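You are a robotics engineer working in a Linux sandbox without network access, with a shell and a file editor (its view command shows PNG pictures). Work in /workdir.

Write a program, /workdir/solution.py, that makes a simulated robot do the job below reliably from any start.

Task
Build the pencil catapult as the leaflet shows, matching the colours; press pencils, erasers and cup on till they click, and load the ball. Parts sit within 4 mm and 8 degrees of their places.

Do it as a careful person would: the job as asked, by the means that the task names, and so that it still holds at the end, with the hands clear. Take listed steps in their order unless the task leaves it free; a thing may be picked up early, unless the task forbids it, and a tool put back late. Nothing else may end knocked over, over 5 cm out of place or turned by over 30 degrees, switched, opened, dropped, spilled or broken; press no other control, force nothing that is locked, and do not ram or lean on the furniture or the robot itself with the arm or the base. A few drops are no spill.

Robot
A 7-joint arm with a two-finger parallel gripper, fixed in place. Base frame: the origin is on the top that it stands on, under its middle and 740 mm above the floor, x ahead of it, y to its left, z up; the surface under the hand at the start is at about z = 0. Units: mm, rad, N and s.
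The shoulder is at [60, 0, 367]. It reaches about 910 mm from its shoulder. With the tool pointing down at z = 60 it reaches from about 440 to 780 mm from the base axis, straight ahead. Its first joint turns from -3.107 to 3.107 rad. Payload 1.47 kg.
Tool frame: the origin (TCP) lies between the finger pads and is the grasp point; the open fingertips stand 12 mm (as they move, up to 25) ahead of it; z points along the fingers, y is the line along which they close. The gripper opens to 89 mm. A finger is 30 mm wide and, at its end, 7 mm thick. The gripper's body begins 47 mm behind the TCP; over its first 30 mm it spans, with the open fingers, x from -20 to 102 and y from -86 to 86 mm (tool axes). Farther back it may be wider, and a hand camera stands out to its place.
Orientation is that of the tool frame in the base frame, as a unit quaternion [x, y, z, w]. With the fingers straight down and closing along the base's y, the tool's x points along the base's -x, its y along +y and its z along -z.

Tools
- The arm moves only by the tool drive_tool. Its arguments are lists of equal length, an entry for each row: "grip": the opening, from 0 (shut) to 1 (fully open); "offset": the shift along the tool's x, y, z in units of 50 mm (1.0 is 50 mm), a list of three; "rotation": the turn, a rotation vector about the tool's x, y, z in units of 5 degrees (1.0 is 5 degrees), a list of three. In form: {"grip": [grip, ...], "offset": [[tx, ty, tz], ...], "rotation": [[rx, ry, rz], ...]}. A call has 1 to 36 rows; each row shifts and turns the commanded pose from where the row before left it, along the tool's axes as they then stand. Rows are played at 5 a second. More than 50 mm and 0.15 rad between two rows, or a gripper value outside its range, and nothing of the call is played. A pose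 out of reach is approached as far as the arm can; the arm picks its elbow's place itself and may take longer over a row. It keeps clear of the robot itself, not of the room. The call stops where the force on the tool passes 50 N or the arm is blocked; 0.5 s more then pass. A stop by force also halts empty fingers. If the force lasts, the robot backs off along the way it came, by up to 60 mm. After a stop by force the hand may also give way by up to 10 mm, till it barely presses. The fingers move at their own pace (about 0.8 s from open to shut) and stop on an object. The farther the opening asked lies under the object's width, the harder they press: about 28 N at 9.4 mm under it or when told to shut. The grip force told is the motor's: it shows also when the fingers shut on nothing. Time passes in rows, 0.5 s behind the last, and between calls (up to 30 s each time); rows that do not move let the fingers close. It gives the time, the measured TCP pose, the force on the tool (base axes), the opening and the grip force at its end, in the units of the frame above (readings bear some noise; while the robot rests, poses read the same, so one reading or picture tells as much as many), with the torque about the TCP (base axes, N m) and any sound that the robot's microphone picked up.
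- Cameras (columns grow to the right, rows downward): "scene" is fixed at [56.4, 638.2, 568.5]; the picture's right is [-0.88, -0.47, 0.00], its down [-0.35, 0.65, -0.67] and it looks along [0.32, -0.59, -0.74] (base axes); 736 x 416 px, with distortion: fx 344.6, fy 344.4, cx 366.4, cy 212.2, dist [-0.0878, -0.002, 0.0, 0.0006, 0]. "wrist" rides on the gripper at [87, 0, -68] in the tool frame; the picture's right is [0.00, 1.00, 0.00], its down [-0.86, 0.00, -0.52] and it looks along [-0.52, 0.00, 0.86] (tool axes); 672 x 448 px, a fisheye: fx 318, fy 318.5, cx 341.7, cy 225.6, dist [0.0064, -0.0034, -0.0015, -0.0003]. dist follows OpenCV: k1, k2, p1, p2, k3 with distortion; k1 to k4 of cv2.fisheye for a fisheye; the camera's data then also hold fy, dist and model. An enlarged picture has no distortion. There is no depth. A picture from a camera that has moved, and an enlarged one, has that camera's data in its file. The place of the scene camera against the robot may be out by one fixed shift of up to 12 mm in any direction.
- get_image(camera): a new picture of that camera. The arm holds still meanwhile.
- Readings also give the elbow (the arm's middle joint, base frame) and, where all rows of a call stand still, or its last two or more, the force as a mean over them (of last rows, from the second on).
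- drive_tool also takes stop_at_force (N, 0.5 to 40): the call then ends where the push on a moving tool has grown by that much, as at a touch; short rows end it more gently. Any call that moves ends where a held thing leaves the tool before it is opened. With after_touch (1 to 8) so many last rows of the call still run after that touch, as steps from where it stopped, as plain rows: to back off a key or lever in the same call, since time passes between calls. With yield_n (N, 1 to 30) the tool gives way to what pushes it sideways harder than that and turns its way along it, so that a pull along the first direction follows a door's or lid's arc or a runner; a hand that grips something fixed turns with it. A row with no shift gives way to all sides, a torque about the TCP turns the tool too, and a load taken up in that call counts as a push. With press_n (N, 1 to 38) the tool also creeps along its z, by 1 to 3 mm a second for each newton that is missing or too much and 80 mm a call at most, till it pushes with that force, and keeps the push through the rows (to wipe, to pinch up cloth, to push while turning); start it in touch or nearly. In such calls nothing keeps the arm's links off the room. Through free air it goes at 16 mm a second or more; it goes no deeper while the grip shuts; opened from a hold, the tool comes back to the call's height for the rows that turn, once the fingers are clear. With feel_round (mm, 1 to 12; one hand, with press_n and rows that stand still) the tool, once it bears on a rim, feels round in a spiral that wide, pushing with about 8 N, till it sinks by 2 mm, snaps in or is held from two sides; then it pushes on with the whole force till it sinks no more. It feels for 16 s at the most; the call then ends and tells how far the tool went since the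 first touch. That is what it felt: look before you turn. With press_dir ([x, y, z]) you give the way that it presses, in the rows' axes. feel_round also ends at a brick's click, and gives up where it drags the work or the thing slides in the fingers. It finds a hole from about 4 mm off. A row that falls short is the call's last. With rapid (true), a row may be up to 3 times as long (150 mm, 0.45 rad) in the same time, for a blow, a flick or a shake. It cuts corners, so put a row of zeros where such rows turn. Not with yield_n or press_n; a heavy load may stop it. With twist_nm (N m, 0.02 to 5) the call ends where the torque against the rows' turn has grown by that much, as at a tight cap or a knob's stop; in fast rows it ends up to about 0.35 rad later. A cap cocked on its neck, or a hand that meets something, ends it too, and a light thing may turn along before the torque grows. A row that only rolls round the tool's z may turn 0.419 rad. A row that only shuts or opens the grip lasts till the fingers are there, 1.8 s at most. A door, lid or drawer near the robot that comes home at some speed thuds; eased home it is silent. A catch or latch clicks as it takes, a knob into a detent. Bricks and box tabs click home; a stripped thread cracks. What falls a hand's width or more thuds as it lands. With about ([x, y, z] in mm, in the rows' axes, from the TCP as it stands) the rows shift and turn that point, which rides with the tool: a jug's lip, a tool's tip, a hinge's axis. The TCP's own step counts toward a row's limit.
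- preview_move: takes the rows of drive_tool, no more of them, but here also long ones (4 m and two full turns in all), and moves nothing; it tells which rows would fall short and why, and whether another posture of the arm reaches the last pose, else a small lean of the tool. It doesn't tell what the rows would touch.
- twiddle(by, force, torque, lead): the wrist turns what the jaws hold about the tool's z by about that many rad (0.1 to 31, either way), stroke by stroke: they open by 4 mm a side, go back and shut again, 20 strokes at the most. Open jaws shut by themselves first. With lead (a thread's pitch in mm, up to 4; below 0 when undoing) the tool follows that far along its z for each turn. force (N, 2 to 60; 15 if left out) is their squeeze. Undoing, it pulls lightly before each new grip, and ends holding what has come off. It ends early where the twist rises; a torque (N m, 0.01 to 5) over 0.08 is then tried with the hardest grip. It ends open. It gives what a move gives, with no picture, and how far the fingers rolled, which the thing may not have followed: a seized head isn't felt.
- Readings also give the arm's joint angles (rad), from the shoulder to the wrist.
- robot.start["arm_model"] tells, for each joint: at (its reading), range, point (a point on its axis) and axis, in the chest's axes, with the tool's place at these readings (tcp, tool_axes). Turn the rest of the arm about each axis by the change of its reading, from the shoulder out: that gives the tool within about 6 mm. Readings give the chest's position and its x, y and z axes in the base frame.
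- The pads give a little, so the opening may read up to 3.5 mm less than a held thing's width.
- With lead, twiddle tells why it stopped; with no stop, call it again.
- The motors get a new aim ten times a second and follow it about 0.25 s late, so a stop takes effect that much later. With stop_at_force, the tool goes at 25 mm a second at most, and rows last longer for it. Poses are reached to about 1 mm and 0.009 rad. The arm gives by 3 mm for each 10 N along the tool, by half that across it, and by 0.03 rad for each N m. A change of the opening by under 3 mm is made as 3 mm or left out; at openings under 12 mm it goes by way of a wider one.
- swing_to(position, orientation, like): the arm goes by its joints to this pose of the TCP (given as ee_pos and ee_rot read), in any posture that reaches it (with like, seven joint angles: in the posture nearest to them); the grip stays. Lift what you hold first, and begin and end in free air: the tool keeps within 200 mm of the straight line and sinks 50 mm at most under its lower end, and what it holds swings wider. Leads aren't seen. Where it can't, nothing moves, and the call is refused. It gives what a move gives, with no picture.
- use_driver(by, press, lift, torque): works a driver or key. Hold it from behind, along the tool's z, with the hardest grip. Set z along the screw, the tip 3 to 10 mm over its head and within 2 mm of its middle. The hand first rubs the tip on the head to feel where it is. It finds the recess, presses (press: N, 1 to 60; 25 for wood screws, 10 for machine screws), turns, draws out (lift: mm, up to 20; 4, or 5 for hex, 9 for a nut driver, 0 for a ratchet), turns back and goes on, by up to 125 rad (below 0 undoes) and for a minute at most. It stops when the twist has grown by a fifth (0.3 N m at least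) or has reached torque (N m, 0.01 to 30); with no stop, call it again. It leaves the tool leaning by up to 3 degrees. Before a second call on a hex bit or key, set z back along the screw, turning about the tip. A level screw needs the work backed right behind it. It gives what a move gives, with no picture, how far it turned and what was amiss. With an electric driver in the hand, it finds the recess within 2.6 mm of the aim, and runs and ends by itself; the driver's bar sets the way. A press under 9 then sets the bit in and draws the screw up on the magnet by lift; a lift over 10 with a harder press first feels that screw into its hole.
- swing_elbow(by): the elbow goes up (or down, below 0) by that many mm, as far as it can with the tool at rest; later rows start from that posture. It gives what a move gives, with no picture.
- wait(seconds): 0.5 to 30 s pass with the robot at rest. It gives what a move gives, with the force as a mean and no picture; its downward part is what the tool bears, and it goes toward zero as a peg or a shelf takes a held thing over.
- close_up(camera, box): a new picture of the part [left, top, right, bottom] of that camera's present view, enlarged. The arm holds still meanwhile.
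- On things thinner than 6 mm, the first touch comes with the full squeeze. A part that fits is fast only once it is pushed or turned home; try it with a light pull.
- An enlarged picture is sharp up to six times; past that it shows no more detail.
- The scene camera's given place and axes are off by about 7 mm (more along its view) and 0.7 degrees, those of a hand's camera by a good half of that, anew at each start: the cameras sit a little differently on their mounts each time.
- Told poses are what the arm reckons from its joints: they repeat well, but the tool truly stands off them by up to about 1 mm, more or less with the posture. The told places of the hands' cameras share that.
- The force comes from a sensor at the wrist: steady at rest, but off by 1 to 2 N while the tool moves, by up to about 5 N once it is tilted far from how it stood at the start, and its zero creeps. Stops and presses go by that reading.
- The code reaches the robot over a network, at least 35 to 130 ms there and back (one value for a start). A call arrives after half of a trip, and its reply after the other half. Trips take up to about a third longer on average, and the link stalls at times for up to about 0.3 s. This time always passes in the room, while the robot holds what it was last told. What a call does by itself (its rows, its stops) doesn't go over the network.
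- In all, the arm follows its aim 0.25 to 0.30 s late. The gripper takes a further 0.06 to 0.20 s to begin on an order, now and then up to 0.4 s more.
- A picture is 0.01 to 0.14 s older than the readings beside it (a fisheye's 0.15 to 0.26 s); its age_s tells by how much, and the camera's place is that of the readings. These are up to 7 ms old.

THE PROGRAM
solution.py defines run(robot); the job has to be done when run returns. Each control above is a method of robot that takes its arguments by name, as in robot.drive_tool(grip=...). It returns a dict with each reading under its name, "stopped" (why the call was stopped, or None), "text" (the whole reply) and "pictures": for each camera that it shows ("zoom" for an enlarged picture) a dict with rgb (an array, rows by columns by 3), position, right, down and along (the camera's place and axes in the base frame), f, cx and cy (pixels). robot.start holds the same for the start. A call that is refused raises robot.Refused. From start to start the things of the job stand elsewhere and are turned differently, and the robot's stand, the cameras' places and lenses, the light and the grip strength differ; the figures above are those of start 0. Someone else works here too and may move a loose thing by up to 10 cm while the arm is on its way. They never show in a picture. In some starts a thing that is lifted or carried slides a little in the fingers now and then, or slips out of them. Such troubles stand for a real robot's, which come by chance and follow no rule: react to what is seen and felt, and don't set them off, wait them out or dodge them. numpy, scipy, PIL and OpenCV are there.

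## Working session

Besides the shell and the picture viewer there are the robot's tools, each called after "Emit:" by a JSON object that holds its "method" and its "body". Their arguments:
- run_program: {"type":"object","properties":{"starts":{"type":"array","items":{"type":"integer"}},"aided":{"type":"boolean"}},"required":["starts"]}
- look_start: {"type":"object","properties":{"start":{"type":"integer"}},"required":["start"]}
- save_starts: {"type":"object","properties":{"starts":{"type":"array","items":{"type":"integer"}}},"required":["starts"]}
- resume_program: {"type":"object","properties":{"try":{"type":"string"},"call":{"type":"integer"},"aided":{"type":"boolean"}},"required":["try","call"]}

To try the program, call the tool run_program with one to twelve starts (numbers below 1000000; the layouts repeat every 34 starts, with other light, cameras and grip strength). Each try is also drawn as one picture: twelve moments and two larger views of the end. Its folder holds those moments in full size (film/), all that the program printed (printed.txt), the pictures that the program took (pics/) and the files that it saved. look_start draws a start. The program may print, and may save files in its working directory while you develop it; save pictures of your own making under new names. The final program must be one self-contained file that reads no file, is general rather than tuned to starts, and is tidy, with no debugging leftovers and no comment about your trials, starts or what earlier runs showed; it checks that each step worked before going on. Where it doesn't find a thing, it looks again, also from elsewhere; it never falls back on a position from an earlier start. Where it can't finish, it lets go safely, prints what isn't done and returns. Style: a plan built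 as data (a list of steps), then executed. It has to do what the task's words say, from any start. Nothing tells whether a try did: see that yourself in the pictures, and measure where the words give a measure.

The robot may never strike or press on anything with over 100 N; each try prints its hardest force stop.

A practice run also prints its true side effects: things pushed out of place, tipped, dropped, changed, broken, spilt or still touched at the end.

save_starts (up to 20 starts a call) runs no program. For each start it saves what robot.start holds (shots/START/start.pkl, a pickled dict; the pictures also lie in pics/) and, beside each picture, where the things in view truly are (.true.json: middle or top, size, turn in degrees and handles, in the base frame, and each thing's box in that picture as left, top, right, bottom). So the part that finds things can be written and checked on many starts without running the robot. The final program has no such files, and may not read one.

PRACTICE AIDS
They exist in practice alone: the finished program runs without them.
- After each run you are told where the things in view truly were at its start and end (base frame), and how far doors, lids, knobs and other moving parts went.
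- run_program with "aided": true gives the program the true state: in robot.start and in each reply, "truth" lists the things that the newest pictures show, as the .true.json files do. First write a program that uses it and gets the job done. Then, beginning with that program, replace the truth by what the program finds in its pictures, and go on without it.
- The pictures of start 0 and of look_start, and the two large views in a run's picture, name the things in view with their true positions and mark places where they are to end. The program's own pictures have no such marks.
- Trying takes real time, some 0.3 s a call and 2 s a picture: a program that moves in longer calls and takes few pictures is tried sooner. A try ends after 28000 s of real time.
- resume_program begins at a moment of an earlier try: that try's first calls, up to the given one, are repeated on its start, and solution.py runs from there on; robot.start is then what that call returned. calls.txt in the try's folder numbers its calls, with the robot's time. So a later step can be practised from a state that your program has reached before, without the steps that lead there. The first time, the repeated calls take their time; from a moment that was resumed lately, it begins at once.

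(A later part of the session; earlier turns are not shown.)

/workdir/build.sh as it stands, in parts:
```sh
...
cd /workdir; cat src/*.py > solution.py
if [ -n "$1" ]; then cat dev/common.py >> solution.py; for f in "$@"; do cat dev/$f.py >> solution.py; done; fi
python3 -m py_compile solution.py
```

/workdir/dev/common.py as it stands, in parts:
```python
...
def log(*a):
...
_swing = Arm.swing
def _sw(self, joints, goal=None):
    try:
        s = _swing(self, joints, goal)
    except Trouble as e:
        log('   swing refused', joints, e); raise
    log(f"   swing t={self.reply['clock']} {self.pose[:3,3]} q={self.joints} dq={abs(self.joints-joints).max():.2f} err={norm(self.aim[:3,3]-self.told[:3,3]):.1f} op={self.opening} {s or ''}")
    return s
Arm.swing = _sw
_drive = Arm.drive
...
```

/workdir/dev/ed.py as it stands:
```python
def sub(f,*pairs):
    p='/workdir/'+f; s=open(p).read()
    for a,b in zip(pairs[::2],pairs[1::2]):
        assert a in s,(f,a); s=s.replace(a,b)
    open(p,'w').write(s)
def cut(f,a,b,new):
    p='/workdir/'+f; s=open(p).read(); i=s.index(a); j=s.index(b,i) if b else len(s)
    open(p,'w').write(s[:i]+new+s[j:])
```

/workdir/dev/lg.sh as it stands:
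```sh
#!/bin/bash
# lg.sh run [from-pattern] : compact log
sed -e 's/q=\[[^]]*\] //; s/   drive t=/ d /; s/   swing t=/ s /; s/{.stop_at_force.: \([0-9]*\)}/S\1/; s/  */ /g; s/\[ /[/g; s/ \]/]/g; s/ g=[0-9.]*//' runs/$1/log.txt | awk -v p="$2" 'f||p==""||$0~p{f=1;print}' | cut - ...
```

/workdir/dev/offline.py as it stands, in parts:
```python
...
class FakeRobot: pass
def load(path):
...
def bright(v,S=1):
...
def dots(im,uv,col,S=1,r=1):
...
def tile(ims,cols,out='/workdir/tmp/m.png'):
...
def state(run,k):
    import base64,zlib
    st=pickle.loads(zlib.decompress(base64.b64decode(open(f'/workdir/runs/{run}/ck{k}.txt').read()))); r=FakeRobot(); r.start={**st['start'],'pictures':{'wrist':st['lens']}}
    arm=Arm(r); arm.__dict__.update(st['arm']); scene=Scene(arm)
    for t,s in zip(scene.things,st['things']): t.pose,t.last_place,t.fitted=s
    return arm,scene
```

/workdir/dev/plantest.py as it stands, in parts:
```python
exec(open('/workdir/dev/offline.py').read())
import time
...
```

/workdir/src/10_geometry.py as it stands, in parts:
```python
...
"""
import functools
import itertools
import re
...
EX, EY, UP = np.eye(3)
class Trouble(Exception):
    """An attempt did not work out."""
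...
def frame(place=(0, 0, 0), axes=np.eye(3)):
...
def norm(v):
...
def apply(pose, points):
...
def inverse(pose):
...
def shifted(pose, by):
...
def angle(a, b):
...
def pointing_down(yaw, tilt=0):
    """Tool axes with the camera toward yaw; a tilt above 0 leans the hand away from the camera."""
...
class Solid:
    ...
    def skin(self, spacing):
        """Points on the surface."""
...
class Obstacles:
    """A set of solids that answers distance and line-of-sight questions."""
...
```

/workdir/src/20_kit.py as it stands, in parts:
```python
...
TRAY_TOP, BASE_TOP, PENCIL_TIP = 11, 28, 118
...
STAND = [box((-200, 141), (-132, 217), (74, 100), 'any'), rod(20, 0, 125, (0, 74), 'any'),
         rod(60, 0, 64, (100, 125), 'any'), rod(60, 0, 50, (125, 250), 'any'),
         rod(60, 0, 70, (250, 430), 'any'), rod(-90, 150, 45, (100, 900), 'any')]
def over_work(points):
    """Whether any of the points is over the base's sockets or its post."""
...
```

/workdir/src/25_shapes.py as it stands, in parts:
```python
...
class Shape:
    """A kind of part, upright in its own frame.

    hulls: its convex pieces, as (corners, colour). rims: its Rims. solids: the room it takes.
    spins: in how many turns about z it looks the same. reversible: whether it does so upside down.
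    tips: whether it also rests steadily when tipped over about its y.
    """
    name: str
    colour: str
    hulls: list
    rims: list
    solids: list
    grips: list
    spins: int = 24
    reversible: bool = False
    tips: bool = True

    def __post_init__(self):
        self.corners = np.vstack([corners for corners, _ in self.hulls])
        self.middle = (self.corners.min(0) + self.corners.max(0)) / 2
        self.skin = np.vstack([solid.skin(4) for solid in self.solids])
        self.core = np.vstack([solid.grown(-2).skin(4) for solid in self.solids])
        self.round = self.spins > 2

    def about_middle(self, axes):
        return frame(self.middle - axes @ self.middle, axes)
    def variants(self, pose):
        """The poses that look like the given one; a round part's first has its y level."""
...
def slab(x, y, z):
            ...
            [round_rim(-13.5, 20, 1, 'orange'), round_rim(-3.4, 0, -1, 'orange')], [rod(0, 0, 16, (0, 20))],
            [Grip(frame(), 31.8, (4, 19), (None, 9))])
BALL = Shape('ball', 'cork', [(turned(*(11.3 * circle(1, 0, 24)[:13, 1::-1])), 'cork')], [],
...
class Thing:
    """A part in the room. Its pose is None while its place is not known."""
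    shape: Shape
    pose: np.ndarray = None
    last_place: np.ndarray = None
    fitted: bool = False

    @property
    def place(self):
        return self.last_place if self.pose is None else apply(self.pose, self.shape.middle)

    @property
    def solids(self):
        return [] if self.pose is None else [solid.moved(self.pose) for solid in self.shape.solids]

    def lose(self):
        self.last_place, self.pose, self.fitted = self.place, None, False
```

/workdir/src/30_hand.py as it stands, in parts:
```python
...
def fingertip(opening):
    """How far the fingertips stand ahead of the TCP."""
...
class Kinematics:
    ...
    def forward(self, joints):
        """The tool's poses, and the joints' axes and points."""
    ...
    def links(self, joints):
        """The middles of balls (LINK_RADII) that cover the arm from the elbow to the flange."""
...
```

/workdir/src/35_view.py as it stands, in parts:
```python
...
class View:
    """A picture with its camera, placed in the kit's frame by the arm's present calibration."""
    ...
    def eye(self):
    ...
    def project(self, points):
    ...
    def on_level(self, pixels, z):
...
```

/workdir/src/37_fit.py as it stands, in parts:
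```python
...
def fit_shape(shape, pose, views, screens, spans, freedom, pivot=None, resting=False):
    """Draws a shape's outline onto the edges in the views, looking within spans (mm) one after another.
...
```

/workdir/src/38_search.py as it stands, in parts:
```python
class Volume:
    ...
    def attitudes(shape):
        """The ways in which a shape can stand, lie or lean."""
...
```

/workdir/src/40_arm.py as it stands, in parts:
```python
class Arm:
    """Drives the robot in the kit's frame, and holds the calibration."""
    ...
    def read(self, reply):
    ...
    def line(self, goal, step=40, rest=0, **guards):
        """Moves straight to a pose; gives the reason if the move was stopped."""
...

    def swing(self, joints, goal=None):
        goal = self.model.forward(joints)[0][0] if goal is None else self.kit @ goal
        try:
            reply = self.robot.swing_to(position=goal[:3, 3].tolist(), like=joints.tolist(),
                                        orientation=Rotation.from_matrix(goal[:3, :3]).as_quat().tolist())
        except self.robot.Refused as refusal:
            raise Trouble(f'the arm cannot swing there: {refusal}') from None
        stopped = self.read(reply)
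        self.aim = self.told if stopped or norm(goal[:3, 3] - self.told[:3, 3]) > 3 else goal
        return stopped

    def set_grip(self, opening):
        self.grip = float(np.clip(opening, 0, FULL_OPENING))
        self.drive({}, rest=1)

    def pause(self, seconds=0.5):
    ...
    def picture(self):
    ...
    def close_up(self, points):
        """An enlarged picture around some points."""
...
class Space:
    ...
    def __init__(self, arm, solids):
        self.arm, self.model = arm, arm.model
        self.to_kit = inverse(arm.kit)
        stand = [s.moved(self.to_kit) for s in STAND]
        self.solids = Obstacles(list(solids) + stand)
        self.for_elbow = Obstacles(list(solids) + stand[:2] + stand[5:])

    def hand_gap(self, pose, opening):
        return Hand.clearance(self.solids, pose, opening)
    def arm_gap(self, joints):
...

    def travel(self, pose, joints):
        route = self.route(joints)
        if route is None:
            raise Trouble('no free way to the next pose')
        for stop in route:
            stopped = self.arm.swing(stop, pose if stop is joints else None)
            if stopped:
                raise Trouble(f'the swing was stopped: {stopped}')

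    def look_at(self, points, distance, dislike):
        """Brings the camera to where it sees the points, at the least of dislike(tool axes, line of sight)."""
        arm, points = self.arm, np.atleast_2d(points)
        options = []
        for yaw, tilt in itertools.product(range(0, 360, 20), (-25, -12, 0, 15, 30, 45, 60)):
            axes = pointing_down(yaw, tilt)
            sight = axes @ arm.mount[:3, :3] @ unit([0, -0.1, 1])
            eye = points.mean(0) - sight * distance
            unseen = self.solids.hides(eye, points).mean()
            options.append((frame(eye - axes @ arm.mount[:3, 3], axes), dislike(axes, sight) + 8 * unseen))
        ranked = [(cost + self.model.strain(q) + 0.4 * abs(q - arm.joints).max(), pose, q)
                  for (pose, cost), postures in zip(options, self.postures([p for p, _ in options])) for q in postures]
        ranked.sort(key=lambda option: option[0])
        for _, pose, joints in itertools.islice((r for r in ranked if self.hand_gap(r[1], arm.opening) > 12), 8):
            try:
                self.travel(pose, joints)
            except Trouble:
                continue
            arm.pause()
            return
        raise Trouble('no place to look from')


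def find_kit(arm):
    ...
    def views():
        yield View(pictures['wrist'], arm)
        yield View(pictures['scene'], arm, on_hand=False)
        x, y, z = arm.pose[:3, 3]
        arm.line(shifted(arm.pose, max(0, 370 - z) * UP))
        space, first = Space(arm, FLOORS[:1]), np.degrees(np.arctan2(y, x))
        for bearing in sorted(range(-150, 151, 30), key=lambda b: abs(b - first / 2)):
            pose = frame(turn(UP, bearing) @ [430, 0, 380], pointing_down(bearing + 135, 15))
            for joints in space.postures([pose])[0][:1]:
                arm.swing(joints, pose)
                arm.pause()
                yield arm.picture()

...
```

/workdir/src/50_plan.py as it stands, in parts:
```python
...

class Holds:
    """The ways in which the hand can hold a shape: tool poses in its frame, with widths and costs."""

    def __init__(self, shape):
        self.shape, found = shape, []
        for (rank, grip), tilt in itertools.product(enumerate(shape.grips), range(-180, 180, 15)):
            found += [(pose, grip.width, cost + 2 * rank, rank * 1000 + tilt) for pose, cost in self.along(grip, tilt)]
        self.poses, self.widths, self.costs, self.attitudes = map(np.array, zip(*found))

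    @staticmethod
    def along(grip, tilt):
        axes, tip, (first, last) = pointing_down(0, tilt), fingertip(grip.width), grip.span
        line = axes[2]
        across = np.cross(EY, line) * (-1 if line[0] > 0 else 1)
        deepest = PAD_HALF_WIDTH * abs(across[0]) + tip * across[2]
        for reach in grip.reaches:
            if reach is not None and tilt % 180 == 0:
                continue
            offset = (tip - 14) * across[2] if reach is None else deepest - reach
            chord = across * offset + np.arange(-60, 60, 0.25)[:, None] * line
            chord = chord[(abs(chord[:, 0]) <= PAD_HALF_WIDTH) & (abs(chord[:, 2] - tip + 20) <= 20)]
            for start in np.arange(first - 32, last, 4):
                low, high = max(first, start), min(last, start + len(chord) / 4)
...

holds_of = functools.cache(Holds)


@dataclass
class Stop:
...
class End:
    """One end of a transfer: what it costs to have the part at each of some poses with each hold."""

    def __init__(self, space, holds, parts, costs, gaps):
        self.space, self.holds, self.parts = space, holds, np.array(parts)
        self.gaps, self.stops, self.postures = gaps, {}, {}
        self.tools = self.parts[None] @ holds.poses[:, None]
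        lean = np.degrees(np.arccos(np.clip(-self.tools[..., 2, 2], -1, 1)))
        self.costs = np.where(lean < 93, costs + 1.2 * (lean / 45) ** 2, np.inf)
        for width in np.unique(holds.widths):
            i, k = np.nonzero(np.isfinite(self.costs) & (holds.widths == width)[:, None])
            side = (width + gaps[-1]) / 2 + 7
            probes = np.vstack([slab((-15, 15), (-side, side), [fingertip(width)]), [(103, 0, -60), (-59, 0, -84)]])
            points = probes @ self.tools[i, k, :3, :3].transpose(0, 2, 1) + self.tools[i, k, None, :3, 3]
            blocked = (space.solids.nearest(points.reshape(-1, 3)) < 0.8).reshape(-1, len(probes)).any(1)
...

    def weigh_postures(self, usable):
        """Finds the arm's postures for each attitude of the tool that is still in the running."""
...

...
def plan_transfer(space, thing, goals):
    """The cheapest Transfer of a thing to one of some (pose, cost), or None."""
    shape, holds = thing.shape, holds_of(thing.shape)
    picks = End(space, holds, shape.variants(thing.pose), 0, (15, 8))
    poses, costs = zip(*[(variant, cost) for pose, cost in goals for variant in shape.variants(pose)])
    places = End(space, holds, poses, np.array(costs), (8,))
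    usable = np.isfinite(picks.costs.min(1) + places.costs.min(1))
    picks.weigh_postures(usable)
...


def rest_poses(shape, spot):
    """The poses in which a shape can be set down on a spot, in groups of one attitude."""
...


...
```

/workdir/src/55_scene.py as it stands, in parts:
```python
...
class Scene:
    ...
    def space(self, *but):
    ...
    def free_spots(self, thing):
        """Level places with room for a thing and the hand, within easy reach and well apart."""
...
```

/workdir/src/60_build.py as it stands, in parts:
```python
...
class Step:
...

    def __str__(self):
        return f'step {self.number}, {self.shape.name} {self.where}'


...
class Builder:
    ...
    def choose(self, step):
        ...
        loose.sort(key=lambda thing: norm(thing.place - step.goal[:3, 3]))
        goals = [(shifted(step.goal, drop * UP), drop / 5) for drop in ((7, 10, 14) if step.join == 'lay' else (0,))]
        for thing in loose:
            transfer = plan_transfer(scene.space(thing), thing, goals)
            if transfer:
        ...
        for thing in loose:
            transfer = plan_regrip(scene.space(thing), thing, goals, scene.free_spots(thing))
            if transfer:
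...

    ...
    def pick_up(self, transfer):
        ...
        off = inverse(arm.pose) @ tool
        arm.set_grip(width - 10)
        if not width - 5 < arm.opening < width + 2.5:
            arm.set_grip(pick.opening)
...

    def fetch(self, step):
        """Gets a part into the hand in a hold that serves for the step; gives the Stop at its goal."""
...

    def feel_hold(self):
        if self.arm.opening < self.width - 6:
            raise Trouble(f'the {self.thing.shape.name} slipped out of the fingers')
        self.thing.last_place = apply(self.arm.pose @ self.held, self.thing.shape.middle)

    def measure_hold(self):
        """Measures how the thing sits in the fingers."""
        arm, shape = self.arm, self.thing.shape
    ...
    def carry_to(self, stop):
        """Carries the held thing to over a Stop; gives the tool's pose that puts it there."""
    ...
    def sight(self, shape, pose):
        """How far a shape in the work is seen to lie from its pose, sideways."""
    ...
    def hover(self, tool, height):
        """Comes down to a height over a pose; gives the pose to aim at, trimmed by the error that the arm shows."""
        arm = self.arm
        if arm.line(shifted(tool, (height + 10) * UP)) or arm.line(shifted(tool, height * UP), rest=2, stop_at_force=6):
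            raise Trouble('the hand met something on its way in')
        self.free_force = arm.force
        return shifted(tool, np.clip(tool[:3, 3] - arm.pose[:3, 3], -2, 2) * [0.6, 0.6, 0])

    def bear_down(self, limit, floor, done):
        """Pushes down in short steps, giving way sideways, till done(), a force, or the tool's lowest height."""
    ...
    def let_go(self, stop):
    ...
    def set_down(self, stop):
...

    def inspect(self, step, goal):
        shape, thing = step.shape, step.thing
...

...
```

```bash
cd /workdir && python3 - <<'E'
exec(open('/workdir/dev/ed.py').read())
sub('src/40_arm.py',
"""        self.for_elbow = Obstacles(list(solids) + stand[:2] + stand[5:])
""","""        self.for_elbow = Obstacles(list(solids) + stand[:2] + stand[5:])
        self.refused = []
""",
"""        arm = self.arm
        shares = np.linspace""","""        arm = self.arm
        if any(abs(swing - (start, end)).max() < 0.06 for swing in self.refused):
            return False
        shares = np.linspace""",
"""        try:
            reply = self.robot.swing_to(position=goal[:3, 3].tolist(), like=joints.tolist(),
                                        orientation=Rotation.from_matrix(goal[:3, :3]).as_quat().tolist())
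        except self.robot.Refused as refusal:
            raise Trouble(f'the arm cannot swing there: {refusal}') from None
        stopped = self.read(reply)
        self.aim = self.told if stopped or norm(goal[:3, 3] - self.told[:3, 3]) > 3 else goal
        return stopped
""","""        try:
            reply = self.robot.swing_to(position=goal[:3, 3].tolist(), like=joints.tolist(),
                                        orientation=Rotation.from_matrix(goal[:3, :3]).as_quat().tolist())
        except self.robot.Refused:
            return False
        stopped = self.read(reply)
        self.aim = self.told if stopped or norm(goal[:3, 3] - self.told[:3, 3]) > 3 else goal
        if stopped:
            raise Trouble(f'a swing was stopped: {stopped}')
        return True
""",
"    def swing(self, joints, goal=None):\n",'    def swing(self, joints, goal=None):\n        """Goes to a posture by the joints; False if the robot finds no way."""\n',
"""                arm.swing(joints, pose)
                arm.pause()
                yield arm.picture()""","""                if arm.swing(joints, pose):
                    arm.pause()
                    yield arm.picture()""")
cut('src/40_arm.py',"    def travel(self, pose, joints):","    def look_at(",'''    def travel(self, pose, joints):
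        """Swings to a pose by a free route, and by another one if the robot refuses a part of it."""
        for _ in range(12):
            route = self.route(joints)
            if route is None:
                break
            for stop in route:
                if not self.arm.swing(stop, pose if stop is joints else None):
                    self.refused.append(np.array([self.arm.joints, stop]))
                    break
            else:
                return
        raise Trouble('no free way to the next pose')

''')
cut('src/50_plan.py',"class Holds:","    @staticmethod\n    def along",'''class Holds:
    """Ways in which the hand can hold a shape: tool poses in its frame, with widths, costs and attitudes."""

    def __init__(self, shape, found):
        self.shape = shape
        self.poses, self.widths, self.costs, self.attitudes = map(np.array, zip(*found))

    @classmethod
    @functools.cache
    def of(cls, shape):
        return cls(shape, [(pose, grip.width, cost + 2 * rank, rank * 1000 + tilt)
                           for rank, grip in enumerate(shape.grips) for tilt in range(-180, 180, 15)
                           for pose, cost in cls.along(grip, tilt)])

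''')
sub('src/50_plan.py',"holds_of = functools.cache(Holds)\n\n\n","","holds_of(thing.shape)","Holds.of(thing.shape)",
"""    poses, costs = zip(*[(variant, cost) for pose, cost in goals for variant in shape.variants(pose)])
    places = End(space, holds, poses, np.array(costs), (8,))
""","    places = End(space, holds, goals, (8,))\n",
"picks = End(space, holds, shape.variants(thing.pose), 0, (15, 8))","picks = End(space, holds, [(thing.pose, 0)], (15, 8))",
"    shape, holds = thing.shape, Holds.of(thing.shape)\n","    holds = Holds.of(thing.shape)\n",
"""    def __init__(self, space, holds, parts, costs, gaps):
""","""    def __init__(self, space, holds, goals, gaps):
        parts, costs = zip(*[(variant, cost) for pose, cost in goals for variant in holds.shape.variants(pose)])
""","lean < 93, costs + 1.2","lean < 93, np.array(costs) + 1.2",
'''what it costs to have the part at each of some poses with each hold."""''','''what each hold costs with the part at each of some (pose, cost).

    gaps: by how much the fingers should be able to open there, best first.
    """''',
"def rest_poses(",'''def plan_stop(space, shape, hold, width, goals, gap=8):
    """The cheapest Stop at one of some (pose, cost) for one given hold, or None."""
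    end = End(space, Holds(shape, [(hold, width, 0, 0)]), goals, (gap,))
    end.weigh_postures(np.array([True]))
    while np.isfinite(end.costs.min()):
        k = end.costs[0].argmin()
        if (0, k) in end.stops:
            return end.stops[0, k]
        end.stop(0, k, space.arm.joints)
    return None


def rest_poses(''',
"""    def weigh_postures(self, usable):""","""    def weigh_postures(self, usable):""")
sub('src/25_shapes.py',"""    tips: whether it also rests steadily when tipped over about its y.
""","""    tips: whether it also rests steadily when tipped over about its y.
    crown: for a push fit, the opening at which the fingertips can press on its top.
""","    tips: bool = True\n","    tips: bool = True\n    crown: float = 0\n",
"(4, 19), (None, 9))])","(4, 19), (None, 9))], crown=22)")
sub('src/60_build.py',
"""    def __str__(self):""","""    @property
    def goals(self):
        \"\"\"Where the hand may let go of the part, as (pose, cost).\"\"\"
        return [(shifted(self.goal, drop * UP), drop / 5) for drop in ((7, 10, 14) if self.join == 'lay' else (0,))]

    def __str__(self):""",
"""        goals = [(shifted(step.goal, drop * UP), drop / 5) for drop in ((7, 10, 14) if step.join == 'lay' else (0,))]
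""","","plan_transfer(scene.space(thing), thing, goals)","plan_transfer(scene.space(thing), thing, step.goals)","thing, goals, scene.free_spots","thing, step.goals, scene.free_spots",
"""        arm.set_grip(width - 10)
        if not width - 5 < arm.opening < width + 2.5:""","""        arm.set_grip(width - 14)
        if not width - 7 < arm.opening < width + 2.5:""",
"""    def feel_hold(self):
        if self.arm.opening < self.width - 6:
            raise Trouble(f'the {self.thing.shape.name} slipped out of the fingers')
        self.thing.last_place = apply(self.arm.pose @ self.held, self.thing.shape.middle)
""","""    def feel_hold(self):
        arm, thing = self.arm, self.thing
        thing.last_place = apply(arm.pose @ self.held, thing.shape.middle)
        if arm.opening < self.width - 7.5:
            self.thing = arm.load = None
            raise Trouble(f'the {thing.shape.name} slipped out of the fingers')
""")
cut('src/60_build.py',"    def inspect(self, step, goal):",None,'''    def tamp(self, step):
        """Presses a part home with the fingertips."""
        arm, shape, clicks = self.arm, step.shape, self.arm.clicks
        top = shape.corners[:, 2].max() + fingertip(shape.crown)
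        hold = frame((0, 0 if shape.crown else 2.5, top), pointing_down(0))
        stop = plan_stop(self.scene.space(step.thing), shape, hold, shape.crown, [(step.thing.pose, 0)], 0)
        if stop is None:
            raise Trouble(f'the fingertips cannot get at the {shape.name}')
        self.scene.space().travel(stop.above, stop.joints)
        arm.set_grip(shape.crown)
        arm.line(shifted(self.hover(stop.tool, 8), -12 * UP), stop_at_force=4)
        self.bear_down(38, stop.tool[2, 3] - 14, lambda: arm.clicks > clicks)
        arm.line(stop.above, step=20, rest=1)

    # -- checking and trying again

    def is_in_place(self, step, goal):
        """Looks at a part in the work, from where the hand is and if need be from two other sides."""
        arm, shape, thing, sights = self.arm, step.shape, step.thing, []
        corners, screens = apply(goal, shape.corners), self.scene.screens(thing)
        for _ in range(3):
            if sights:
                self.scene.space().look_at(corners[::max(1, len(corners) // 12)], 190, lambda _, sight: (
                    abs(angle(sight, -UP) - 42) / 10 + sum(3 * np.exp(-(angle(sight, s) / 40) ** 2) for s in sights)))
            view = arm.close_up(corners)
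            sights.append(goal[:3, 3] - view.eye)
            fit = fit_shape(shape, goal, [view], screens, (4, 2, 1.2, 0.8), (0.8, 0.8, 3, 1, 1, 1))
            if fit.support > 0.5 and fit.count > 15 and norm(apply(fit.pose - goal + np.eye(4), shape.middle) - shape.middle) < 3:
                thing.pose = fit.pose
                return True
        return False

    def install(self, step):
        arm, scene = self.arm, self.scene
        stop = self.fetch(step) if self.thing is None else self.stop_with_hold(step.goals)
        step.thing, tool = self.thing, self.carry_to(stop)
        shift = self.sight(*step.mate) if step.mate else np.zeros(3)
        if scene.space().hand_gap(shifted(tool, shift), self.width) < -0.5:
            raise Trouble(f'the {step.shape.name} has slid too far in the fingers')
        bottom, clicks = apply(stop.part, step.shape.corners)[:, 2].min(), arm.clicks
        getattr(self, step.join)(shifted(tool, shift), step.mouth + 3 - bottom)
        self.let_go(stop)
        goal = shifted(step.goal, shift)
        if step.join == 'press' and arm.clicks == clicks:
            step.thing.pose = goal
            self.tamp(step)
        if not self.is_in_place(step, goal):
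            step.thing.lose()
            raise Trouble(f'the {step.shape.name} is not in its place')
        step.thing.fitted = True

    def stop_with_hold(self, goals):
        stop = plan_stop(self.scene.space(), self.thing.shape, inverse(self.held), self.width, goals)
        if stop is None:
            raise Trouble(f'the {self.thing.shape.name} cannot be put there in this hold')
        return stop

    def put_aside(self):
        shape = self.thing.shape
        self.set_down(self.stop_with_hold([(pose, 0) for spot in self.scene.free_spots(self.thing)
                                           for group in rest_poses(shape, spot) for pose in group]))

    def rise(self):
        """Lifts the hand, and what it holds, straight up out of the work."""
        arm = self.arm
        low = apply(arm.pose, slab((-15, 15), (-20, 20), [25]) if arm.load is None else arm.load)
        lack = (PENCIL_TIP + 22 if over_work(low) else 58) - low[:, 2].min()
        if lack > 5 and arm.line(shifted(arm.pose, lack * UP), stop_at_force=12):
            raise Trouble('the hand cannot rise')

    def recover(self, keep_hold):
        """Gets the hand clear after a failed attempt."""
        with contextlib.suppress(Trouble):
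            self.rise()
            if self.thing is not None:
                self.feel_hold()
                if not keep_hold:
                    self.measure_hold()
                    self.put_aside()

    def carry_out(self, step):
        for attempt in range(self.ATTEMPTS):
            try:
                return self.install(step)
            except Trouble as trouble:
                last = trouble
                self.recover(keep_hold=attempt % 2 == 0)
        raise last


''')
sub('src/10_geometry.py',"import functools\n","import contextlib\nimport functools\n")
cut('dev/common.py',"def _sw(","Arm.swing = _sw",'''def _sw(self, joints, goal=None):
    q0=self.joints; s = _swing(self, joints, goal)
    if not s: log('  swing REFUSED', q0, joints)
    else: log(f"   swing t={self.reply['clock']} {self.pose[:3,3].round(1)} q={self.joints} dq={abs(self.joints-joints).max():.2f} op={self.opening}")
    return s
''')
E
./mk.sh 19 015_start1 13
```

```text
== checkpoint 13 call 446 t=613.6
```

Emit:
{"method": "resume_program", "body": {"try": "015_start1", "call": 446}}

```text
start 1: the program ran to its end; ended at 761 s after 177 calls; force stops 0; side effects: none; picture: runs/017_start1/film.png
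truly, at the start (base frame, mm): black spacer tube middle [268.0, 711.0, 29.0], turned -116.0 degrees; black spacer tube middle [324.0, 80.0, 29.0], turned 150.0 degrees; black spacer tube middle [373.0, 60.0, 29.0], turned -113.0 degrees; black spacer tube middle [290.0, 755.0, 18.0], turned -36.0 degrees; notched bearing block middle [384.0, 345.0, 20.0], turned 103.0 degrees; white keeper bar middle [233.0, 600.0, 24.0], turned -90.0 degrees; notched bearing block middle [308.0, 190.0, 20.0], turned -90.0 degrees; white keeper bar middle [233.0, 190.0, 24.0], turned -90.0 degrees; throwing arm middle [166.0, 400.0, 30.0], turned -90.0 degrees; cork ball middle [229.0, 52.0, 22.0], turned -170.0 degrees; red jumbo pencil middle [378.0, 575.0, 63.0], turned -90.0 degrees; red cap eraser middle [210.0, 120.0, 19.0], turned 172.0 degrees; yellow jumbo pencil middle [378.0, 215.0, 63.0], turned -90.0 degrees; yellow cap eraser middle [66.0, 676.0, 8.0], turned 179.0 degrees; green jumbo pencil middle [378.0, 155.0, 63.0], turned -90.0 degrees; green cap eraser middle [116.0, 586.0, 19.0], turned 168.0 degrees
truly, at the end (base frame, mm): black spacer tube middle [319.0, 397.0, 47.0], turned 97.0 degrees; notched bearing block middle [247.0, 371.0, 74.0], turned 90.0 degrees; white keeper bar middle [248.0, 371.0, 87.0], turned -90.0 degrees; notched bearing block middle [320.0, 370.0, 74.0], turned -90.0 degrees; white keeper bar middle [320.0, 370.0, 87.0], turned -90.0 degrees; throwing arm middle [284.0, 395.0, 80.0], turned -91.0 degrees; cork ball middle [229.0, 52.0, 22.0], turned -170.0 degrees; red jumbo pencil middle [247.0, 398.0, 66.0], turned -120.0 degrees; red cap eraser middle [210.0, 120.0, 19.0], turned 172.0 degrees; yellow jumbo pencil middle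 [247.0, 342.0, 66.0], turned -165.0 degrees; yellow cap eraser middle [66.0, 676.0, 8.0], turned 179.0 degrees; green jumbo pencil middle [319.0, 398.0, 66.0], turned -14.0 degrees; green cap eraser middle [116.0, 586.0, 19.0], turned 168.0 degrees; blue jumbo pencil middle [319.0, 342.0, 66.0], turned 44.0 degrees; blue cap eraser middle [319.0, 342.0, 111.0], turned -89.0 degrees; orange throwing cup middle [180.0, 587.0, 22.0], turned -73.0 degrees
              ~~~~~~~~~~~~~~~~~^^^^^^^^^^^^^
  File "solution.py", line 1620, in look_down_at
    space.travel(aside, joints)
    ~~~~~~~~~~~~^^^^^^^^^^^^^^^
  File "solution.py", line 1130, in travel
    raise Trouble('no free way to the next pose')
<run_path>.Trouble: no free way to the next pose
```

```bash
cd /workdir && W=170 dev/lg.sh 017_start1 | awk 'NR<75'; echo ...; W=200 dev/lg.sh 017_start1 | awk 'NR>=75' | grep -v "^ [ds] " | head -30
```

```text
== checkpoint 13 call 447 t=614.7
## step 7, blue eraser on its pencil
 plan blue eraser at [-111. -115. 19.] axis [1. 0.1 -0.] c=5.8 op=31.4 pick z[-0.26 -0.02 -0.97] place z[0. 0.97 -0.26] x[-0. -0.26 -0.97] held [14. 0. 26.] 0.5s
 s 618.1 [-114.7 -55.7 122.6] dq=0.06 op=30.0
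 d 618.9 n=1 [-114.6 -55.5 122.7] F=[-0.3 -1. 0.7] op=30.0 
 d 620.3 n=3 [-109.1 -115.3 87.4] F=[-1.1 -1.4 0.3] op=30.0 
 fit#0 measure blue eraser v[0, 2] sup=0.94/0.90 n=103 d=[-0.56 0.5 0.14] [-0. 0.01 0.66] at [-130.06 -116.85 19.22]
 fit#1 measure blue eraser v[0, 2] sup=0.59/0.56 n=92 d=[-2.32 0.41 0.17] [0.01 -0.06 -0.74] at [-95.49 -113.46 19.26]
 d 621.3 n=1 [-110. -114.2 87.6] F=[-0.8 -0.9 0.3] op=30.0 
 d 623.8 n=2 S6 [-109.5 -114.5 40.2] F=[-1.1 -0.8 0.5] op=30.0 
 d 625.0 n=1 [-109.7 -114.8 40.1] F=[-0.9 -0.7 0.4] op=12.0 
 d 626.5 n=1 S20 [-109.8 -114.8 62.] F=[-0.8 -0.8 0.1] op=12.0 
 d 627.3 n=1 [-110.2 -115.1 87.3] F=[-1.1 -1.6 0.2] op=12.0 
 swing REFUSED [0.81 0.15 0.28 2.71 0.4 0.47 -2.52] [0.37 0.06 0.03 2.75 1.87 1.19 0.32]
 s 628.6 [-110. -116. 147.3] dq=0.01 op=12.0
 swing REFUSED [0.8 -0.08 0.28 2.71 0.38 0.7 -2.48] [0.36 0.32 0.02 2.68 1.92 1.25 0.14]
 s 634.6 [36.3 -74.1 223.3] dq=0.04 op=12.0
 s 635.7 [36.7 -73.8 162.8] dq=0.04 op=12.0
 fit#2 measure_hold blue eraser v[3] sup=0.34/0.34 n=25 d=[0.08 0. 0.06] [-0. 0.08 0.] at [36.57 -53.06 142.13]
 fit#3 measure_hold blue eraser v[3] sup=0.66/0.66 n=29 d=[1.99 -0.04 1.88] [-0. -2.53 0.01] at [36.61 -51.03 140.17]
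 d 637.7 n=1 [36.6 -74.7 154.7] F=[-1.7 -0.8 1.] op=12.0 
 d 639.2 n=3 S6 [35.9 -74.6 145.2] F=[-1.8 -0.5 0.7] op=15.5 
 d 641.4 n=1 S4 [36.6 -74.1 117.9] F=[-1.5 -0.1 1.5] op=15.5 ['stopped in row 1: the fo']
 d 642.6 n=3 [36.7 -73.8 117.7] F=[-2.1 -1. 6.2] op=15.5 
 d 643.8 n=3 [36.8 -73.8 117.4] F=[-2. -1.3 11.2] op=15.5 
 d 644.6 n=1 [36.2 -74.4 117.6] F=[-1.4 0.1 1.8] op=15.5 
 d 661.8 n=3 {'press_n': 9, 'feel_round': 4, 'press_dir': [0.9567684139349346, 0.0016844514329840132, 0.2908459467137193]} [36.6 -73.1 117.3] F=[-1.4 -3.8 10.4] op=15.5 [
 d 662.8 n=1 S4 [36.4 -74.1 116.5] F=[-1.1 -1.9 -0.4] op=15.5 ['heard: snap', 'stopped in row 1: the fo']
 d 664.1 n=3 [35.7 -73.2 116.3] F=[-1. -2.9 3.2] op=15.5 
 d 665.3 n=3 [36.1 -73.3 116.1] F=[-2.9 -3.8 12.1] op=15.5 
 d 666.1 n=1 [35.4 -72.8 116.4] F=[-0. -2.8 0.8] op=15.5 
 d 683.3 n=3 {'press_n': 9, 'feel_round': 4, 'press_dir': [0.9552368422369074, 0.008452183830996385, 0.2957213820841317]} [39.5 -74.8 115.7] F=[-8.5 2.9 8.4] op=16.0 ['th
 d 684.3 n=1 S4 [38.4 -74.1 115.7] F=[-3.7 -0.2 0.9] op=15.5 ['stopped in row 1: the fo']
 d 685.1 n=1 [38.5 -74.1 115.7] F=[-3.9 -0.3 0.9] op=16.0 
 d 686.2 n=1 [40. -74.9 115.6] F=[-1.6 -0.8 0.6] op=24.4 
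 d 687.6 n=4 [40.7 -75.6 167.9] F=[-1.5 -0.8 0.2] op=24.4 
 fit#4 is_in_place blue eraser v[4] sup=0.98/0.98 n=46 d=[0.8 0.31 1.82] [0.14 -0.19 0.] at [36.86 -52.65 91.62]
== checkpoint 14 call 483 t=688.8
## step 7, green eraser on its pencil
 plan green eraser at [-165. 190. 19.] axis [-0.67 -0.74 -0.01] c=5.1 op=31.4 pick z[0.68 0.56 -0.48] place z[-0.35 -0.35 -0.87] x[0.61 0.61 -0.5] held [-2. -0. 34.] 0.8s
 s 691.2 [40.9 -75.1 358.] dq=0.01 op=24.4
 s 694.4 [-131.5 145.6 179.6] dq=0.04 op=24.4
 swing REFUSED [1.87 0.78 -0.02 2.07 1.36 -0.97 -0.62] [1.91 0.95 -0.05 2.01 1.29 -0.98 -0.48]
 s 695.3 [-131.2 145.3 179.4] dq=0.04 op=24.4
 swing REFUSED [1.87 0.78 -0.02 2.07 1.35 -0.97 -0.62] [1.91 0.95 -0.05 2.01 1.29 -0.98 -0.48]
 s 696.2 [-131.2 145.3 179.4] dq=0.04 op=24.4
 swing REFUSED [1.87 0.78 -0.02 2.07 1.35 -0.97 -0.62] [1.91 0.95 -0.05 2.01 1.29 -0.98 -0.48]
 s 697.2 [-131.2 145.3 179.4] dq=0.04 op=24.4
 swing REFUSED [1.87 0.78 -0.02 2.07 1.35 -0.97 -0.62] [1.91 0.95 -0.05 2.01 1.29 -0.98 -0.48]
 s 698.1 [-131.2 145.3 179.4] dq=0.04 op=24.4
 swing REFUSED [1.87 0.78 -0.02 2.07 1.35 -0.97 -0.62] [1.91 0.95 -0.05 2.01 1.29 -0.98 -0.48]
 s 699.1 [-131.2 145.3 179.4] dq=0.04 op=24.4
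 swing REFUSED [1.87 0.78 -0.02 2.07 1.35 -0.97 -0.62] [1.91 0.95 -0.05 2.01 1.29 -0.98 -0.48]
 s 700.0 [-131.2 145.3 179.4] dq=0.04 op=24.4
 swing REFUSED [1.87 0.78 -0.02 2.07 1.35 -0.97 -0.62] [1.91 0.95 -0.05 2.01 1.29 -0.98 -0.48]
 s 701.0 [-131.2 145.3 179.4] dq=0.04 op=24.4
 swing REFUSED [1.87 0.78 -0.02 2.07 1.35 -0.97 -0.62] [1.91 0.95 -0.05 2.01 1.29 -0.98 -0.48]
 s 701.9 [-131.2 145.3 179.4] dq=0.04 op=24.4
 swing REFUSED [1.87 0.78 -0.02 2.07 1.35 -0.97 -0.62] [1.91 0.95 -0.05 2.01 1.29 -0.98 -0.48]
 s 702.8 [-131.2 145.3 179.4] dq=0.04 op=24.4
 swing REFUSED [1.87 0.78 -0.02 2.07 1.35 -0.97 -0.62] [1.91 0.95 -0.05 2.01 1.29 -0.98 -0.48]
 s 703.8 [-131.2 145.3 179.4] dq=0.04 op=24.4
 swing REFUSED [1.87 0.78 -0.02 2.07 1.35 -0.97 -0.62] [1.91 0.95 -0.05 2.01 1.29 -0.98 -0.48]
 s 704.7 [-131.2 145.3 179.4] dq=0.04 op=24.4
 swing REFUSED [1.87 0.78 -0.02 2.07 1.35 -0.97 -0.62] [1.91 0.95 -0.05 2.01 1.29 -0.98 -0.48]
 TROUBLE no free way to the next pose
 plan green eraser at [-165. 190. 19.] axis [-0.67 -0.74 -0.01] c=5.0 op=31.4 pick z[0.68 0.56 -0.48] place z[-0.35 -0.35 -0.87] x[0.61 0.61 -0.5] held [-2. -0. 34.] 0.7s
 swing REFUSED [1.87 0.78 -0.02 2.07 1.35 -0.97 -0.62] [1.91 0.95 -0.05 2.01 1.29 -0.98 -0.48]
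 s 706.4 [-131.2 145.3 179.4] dq=0.04 op=24.4
 swing REFUSED [1.87 0.78 -0.02 2.07 1.35 -0.97 -0.62] [1.91 0.95 -0.05 2.01 1.29 -0.98 -0.48]
 s 707.4 [-131.2 145.3 179.4] dq=0.04 op=24.4
 swing REFUSED [1.87 0.78 -0.02 2.07 1.35 -0.97 -0.62] [1.91 0.95 -0.05 2.01 1.29 -0.98 -0.48]
 s 708.3 [-131.2 145.3 179.4] dq=0.04 op=24.4
 swing REFUSED [1.87 0.78 -0.02 2.07 1.35 -0.97 -0.62] [1.91 0.95 -0.05 2.01 1.29 -0.98 -0.48]
...
 swing REFUSED [1.87 0.78 -0.02 2.07 1.35 -0.97 -0.62] [1.91 0.95 -0.05 2.01 1.29 -0.98 -0.48]
 swing REFUSED [1.87 0.78 -0.02 2.07 1.35 -0.97 -0.62] [1.91 0.95 -0.05 2.01 1.29 -0.98 -0.48]
 swing REFUSED [1.87 0.78 -0.02 2.07 1.35 -0.97 -0.62] [1.91 0.95 -0.05 2.01 1.29 -0.98 -0.48]
 swing REFUSED [1.87 0.78 -0.02 2.07 1.35 -0.97 -0.62] [1.91 0.95 -0.05 2.01 1.29 -0.98 -0.48]
 swing REFUSED [1.87 0.78 -0.02 2.07 1.35 -0.97 -0.62] [1.91 0.95 -0.05 2.01 1.29 -0.98 -0.48]
 swing REFUSED [1.87 0.78 -0.02 2.07 1.35 -0.97 -0.62] [1.91 0.95 -0.05 2.01 1.29 -0.98 -0.48]
 swing REFUSED [1.87 0.78 -0.02 2.07 1.35 -0.97 -0.62] [1.91 0.95 -0.05 2.01 1.29 -0.98 -0.48]
 swing REFUSED [1.87 0.78 -0.02 2.07 1.35 -0.97 -0.62] [1.91 0.95 -0.05 2.01 1.29 -0.98 -0.48]
 TROUBLE no free way to the next pose
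 plan green eraser at [-165. 190. 19.] axis [-0.67 -0.74 -0.01] c=5.0 op=31.4 pick z[0.68 0.56 -0.48] place z[-0.35 -0.35 -0.87] x[0.61 0.61 -0.5] held [-2. -0. 34.] 0.7s
 swing REFUSED [1.87 0.78 -0.02 2.07 1.35 -0.97 -0.62] [1.91 0.95 -0.05 2.01 1.29 -0.98 -0.48]
 swing REFUSED [1.87 0.78 -0.02 2.07 1.35 -0.97 -0.62] [1.91 0.95 -0.05 2.01 1.29 -0.98 -0.48]
 swing REFUSED [1.87 0.78 -0.02 2.07 1.35 -0.97 -0.62] [1.91 0.95 -0.05 2.01 1.29 -0.98 -0.48]
 swing REFUSED [1.87 0.78 -0.02 2.07 1.35 -0.97 -0.62] [1.91 0.95 -0.05 2.01 1.29 -0.98 -0.48]
 swing REFUSED [1.87 0.78 -0.02 2.07 1.35 -0.97 -0.62] [1.91 0.95 -0.05 2.01 1.29 -0.98 -0.48]
 swing REFUSED [1.87 0.78 -0.02 2.07 1.35 -0.97 -0.62] [1.91 0.95 -0.05 2.01 1.29 -0.98 -0.48]
 swing REFUSED [1.87 0.78 -0.02 2.07 1.35 -0.97 -0.62] [1.91 0.95 -0.05 2.01 1.29 -0.98 -0.48]
 swing REFUSED [1.87 0.78 -0.02 2.07 1.35 -0.97 -0.62] [1.91 0.95 -0.05 2.01 1.29 -0.98 -0.48]
 swing REFUSED [1.87 0.78 -0.02 2.07 1.35 -0.97 -0.62] [1.91 0.95 -0.05 2.01 1.29 -0.98 -0.48]
 swing REFUSED [1.87 0.78 -0.02 2.07 1.35 -0.97 -0.62] [1.91 0.95 -0.05 2.01 1.29 -0.98 -0.48]
 swing REFUSED [1.87 0.78 -0.02 2.07 1.35 -0.97 -0.62] [1.91 0.95 -0.05 2.01 1.29 -0.98 -0.48]
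 swing REFUSED [1.87 0.78 -0.02 2.07 1.35 -0.97 -0.62] [1.91 0.95 -0.05 2.01 1.29 -0.98 -0.48]
 TROUBLE no free way to the next pose
 plan green eraser at [-165. 190. 19.] axis [-0.67 -0.74 -0.01] c=5.0 op=31.4 pick z[0.68 0.56 -0.48] place z[-0.35 -0.35 -0.87] x[0.61 0.61 -0.5] held [-2. -0. 34.] 0.7s
 swing REFUSED [1.87 0.78 -0.02 2.07 1.35 -0.97 -0.62] [1.91 0.95 -0.05 2.01 1.29 -0.98 -0.48]
 swing REFUSED [1.87 0.78 -0.02 2.07 1.35 -0.97 -0.62] [1.91 0.95 -0.05 2.01 1.29 -0.98 -0.48]
 swing REFUSED [1.87 0.78 -0.02 2.07 1.35 -0.97 -0.62] [1.91 0.95 -0.05 2.01 1.29 -0.98 -0.48]
 swing REFUSED [1.87 0.78 -0.02 2.07 1.35 -0.97 -0.62] [1.91 0.95 -0.05 2.01 1.29 -0.98 -0.48]
 swing REFUSED [1.87 0.78 -0.02 2.07 1.35 -0.97 -0.62] [1.91 0.95 -0.05 2.01 1.29 -0.98 -0.48]
 swing REFUSED [1.87 0.78 -0.02 2.07 1.35 -0.97 -0.62] [1.91 0.95 -0.05 2.01 1.29 -0.98 -0.48]
```

```bash
cd /workdir && cat > tmp/stand.py <<'E'
exec(open('/workdir/dev/offline.py').read())
ims=[]
for s in (0,1,2,3,7,15):
    st=pickle.load(open(f'/workdir/shots/{s}/start.pkl','rb')); r=FakeRobot(); r.start=st; arm=Arm(r); v=View(st['pictures']['scene'],arm,on_hand=False); v.raw=st['pictures']['scene']
    im=bright(v)
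    for so in (STAND[0],STAND[5]):
        p=so.skin(30); loc=apply(inverse(v.pose),p); dots(im,v.project(p[loc[:,2]>50]),(0,0,255))
    cv2.putText(im,f"{s} {v.eye.round()}",(4,14),0,0.5,(255,0,255),1); ims.append(cv2.resize(im,None,fx=0.85,fy=0.85))
tile(ims,2)
arm,scene=state('017_start1',14); sp=scene.space(); q=np.array([1.91,0.95,-0.05,2.01,1.29,-0.98,-0.48]); P=sp.to_kit@arm.model.forward(q)[0][0]
print(P[:3,3],sp.hand_gap(P,24),sp.arm_gap(q)); print(arm.model.links(q).round())
E
python3 tmp/stand.py
```

```text
[-134.81  145.73  121.13] 15.0 24.76556232954586
[[-27. 254. 495.]
 [-51. 331. 487.]
 [-53. 346. 408.]
 [-54. 359. 339.]
 [-55. 370. 281.]
 [-56. 381. 222.]
 [-57. 390. 172.]
 [-76. 418. 178.]
 [-37. 361. 167.]
 [-26. 397. 242.]
 [  8. 425. 218.]]
```

View /workdir/tmp/m.png

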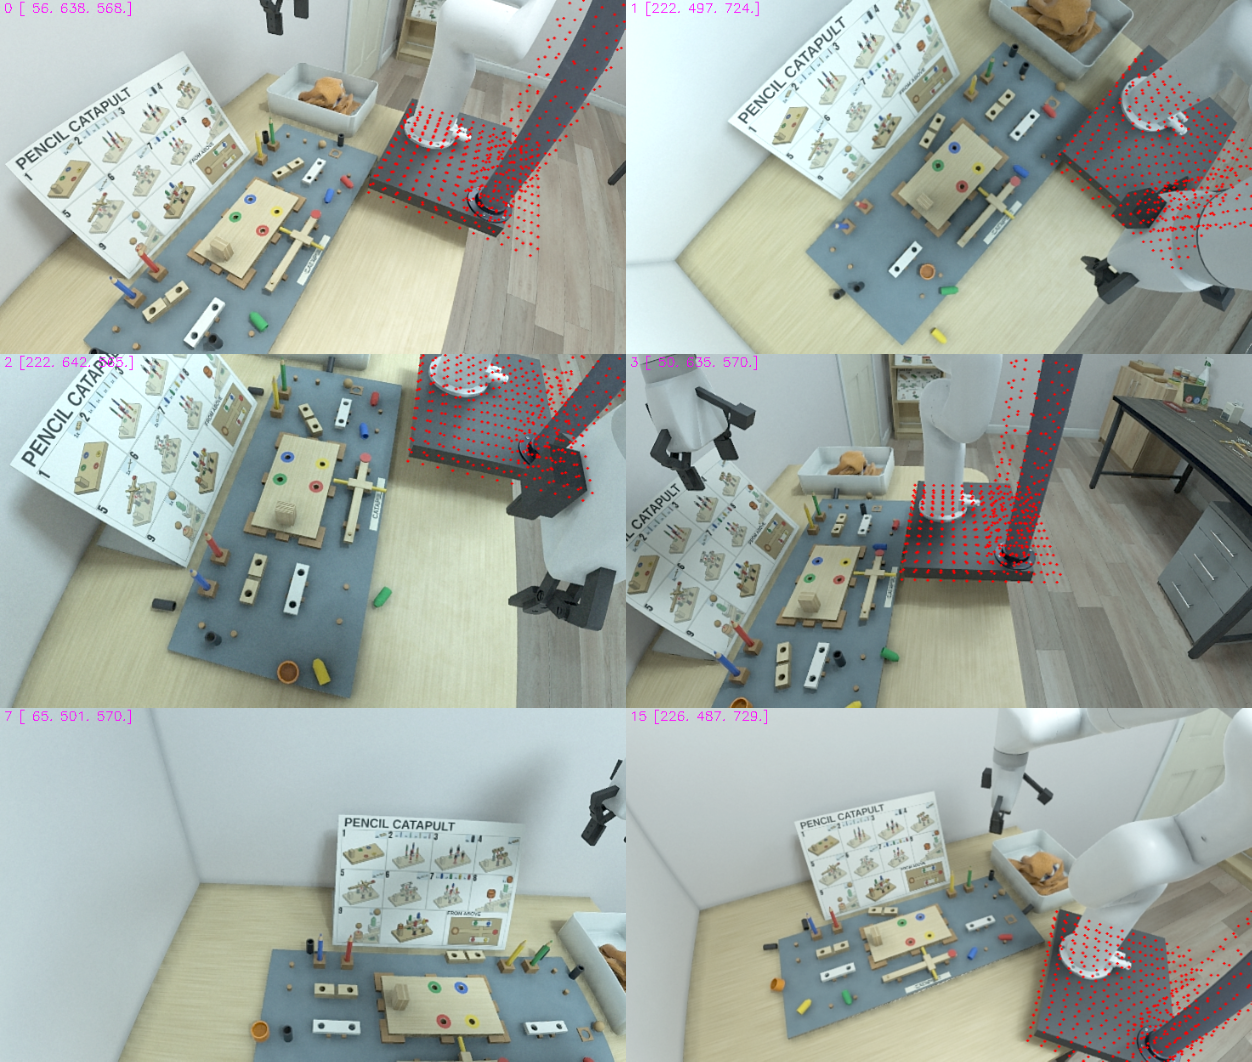

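```bash
cd /workdir && python3 - <<'E'
exec(open('/workdir/dev/offline.py').read())
for s,px in ((0,(487,207)),(3,(1014-626,556-354)),(15,(1152-626,1045-708))):
    st=pickle.load(open(f'/workdir/shots/{s}/start.pkl','rb')); r=FakeRobot(); r.start=st; arm=Arm(r); v=View(st['pictures']['scene'],arm,on_hand=False)
    print(v.on_level(np.array([px])/0.85,108))
E
grep feel_round runs/017_start1/log.txt | cut -c200-; S=420 C=3 python3 dev/fits.py 017_start1 2,3,4
```

```text
[[-93.33 168.64 108.  ]]
[[-106.44  172.6   108.  ]]
[[-91.65 155.24 108.  ]]
t since the first touch: [0.3, 0.9, 0.1]']
 since the first touch: [4.2, -2.2, -0.7]']
```

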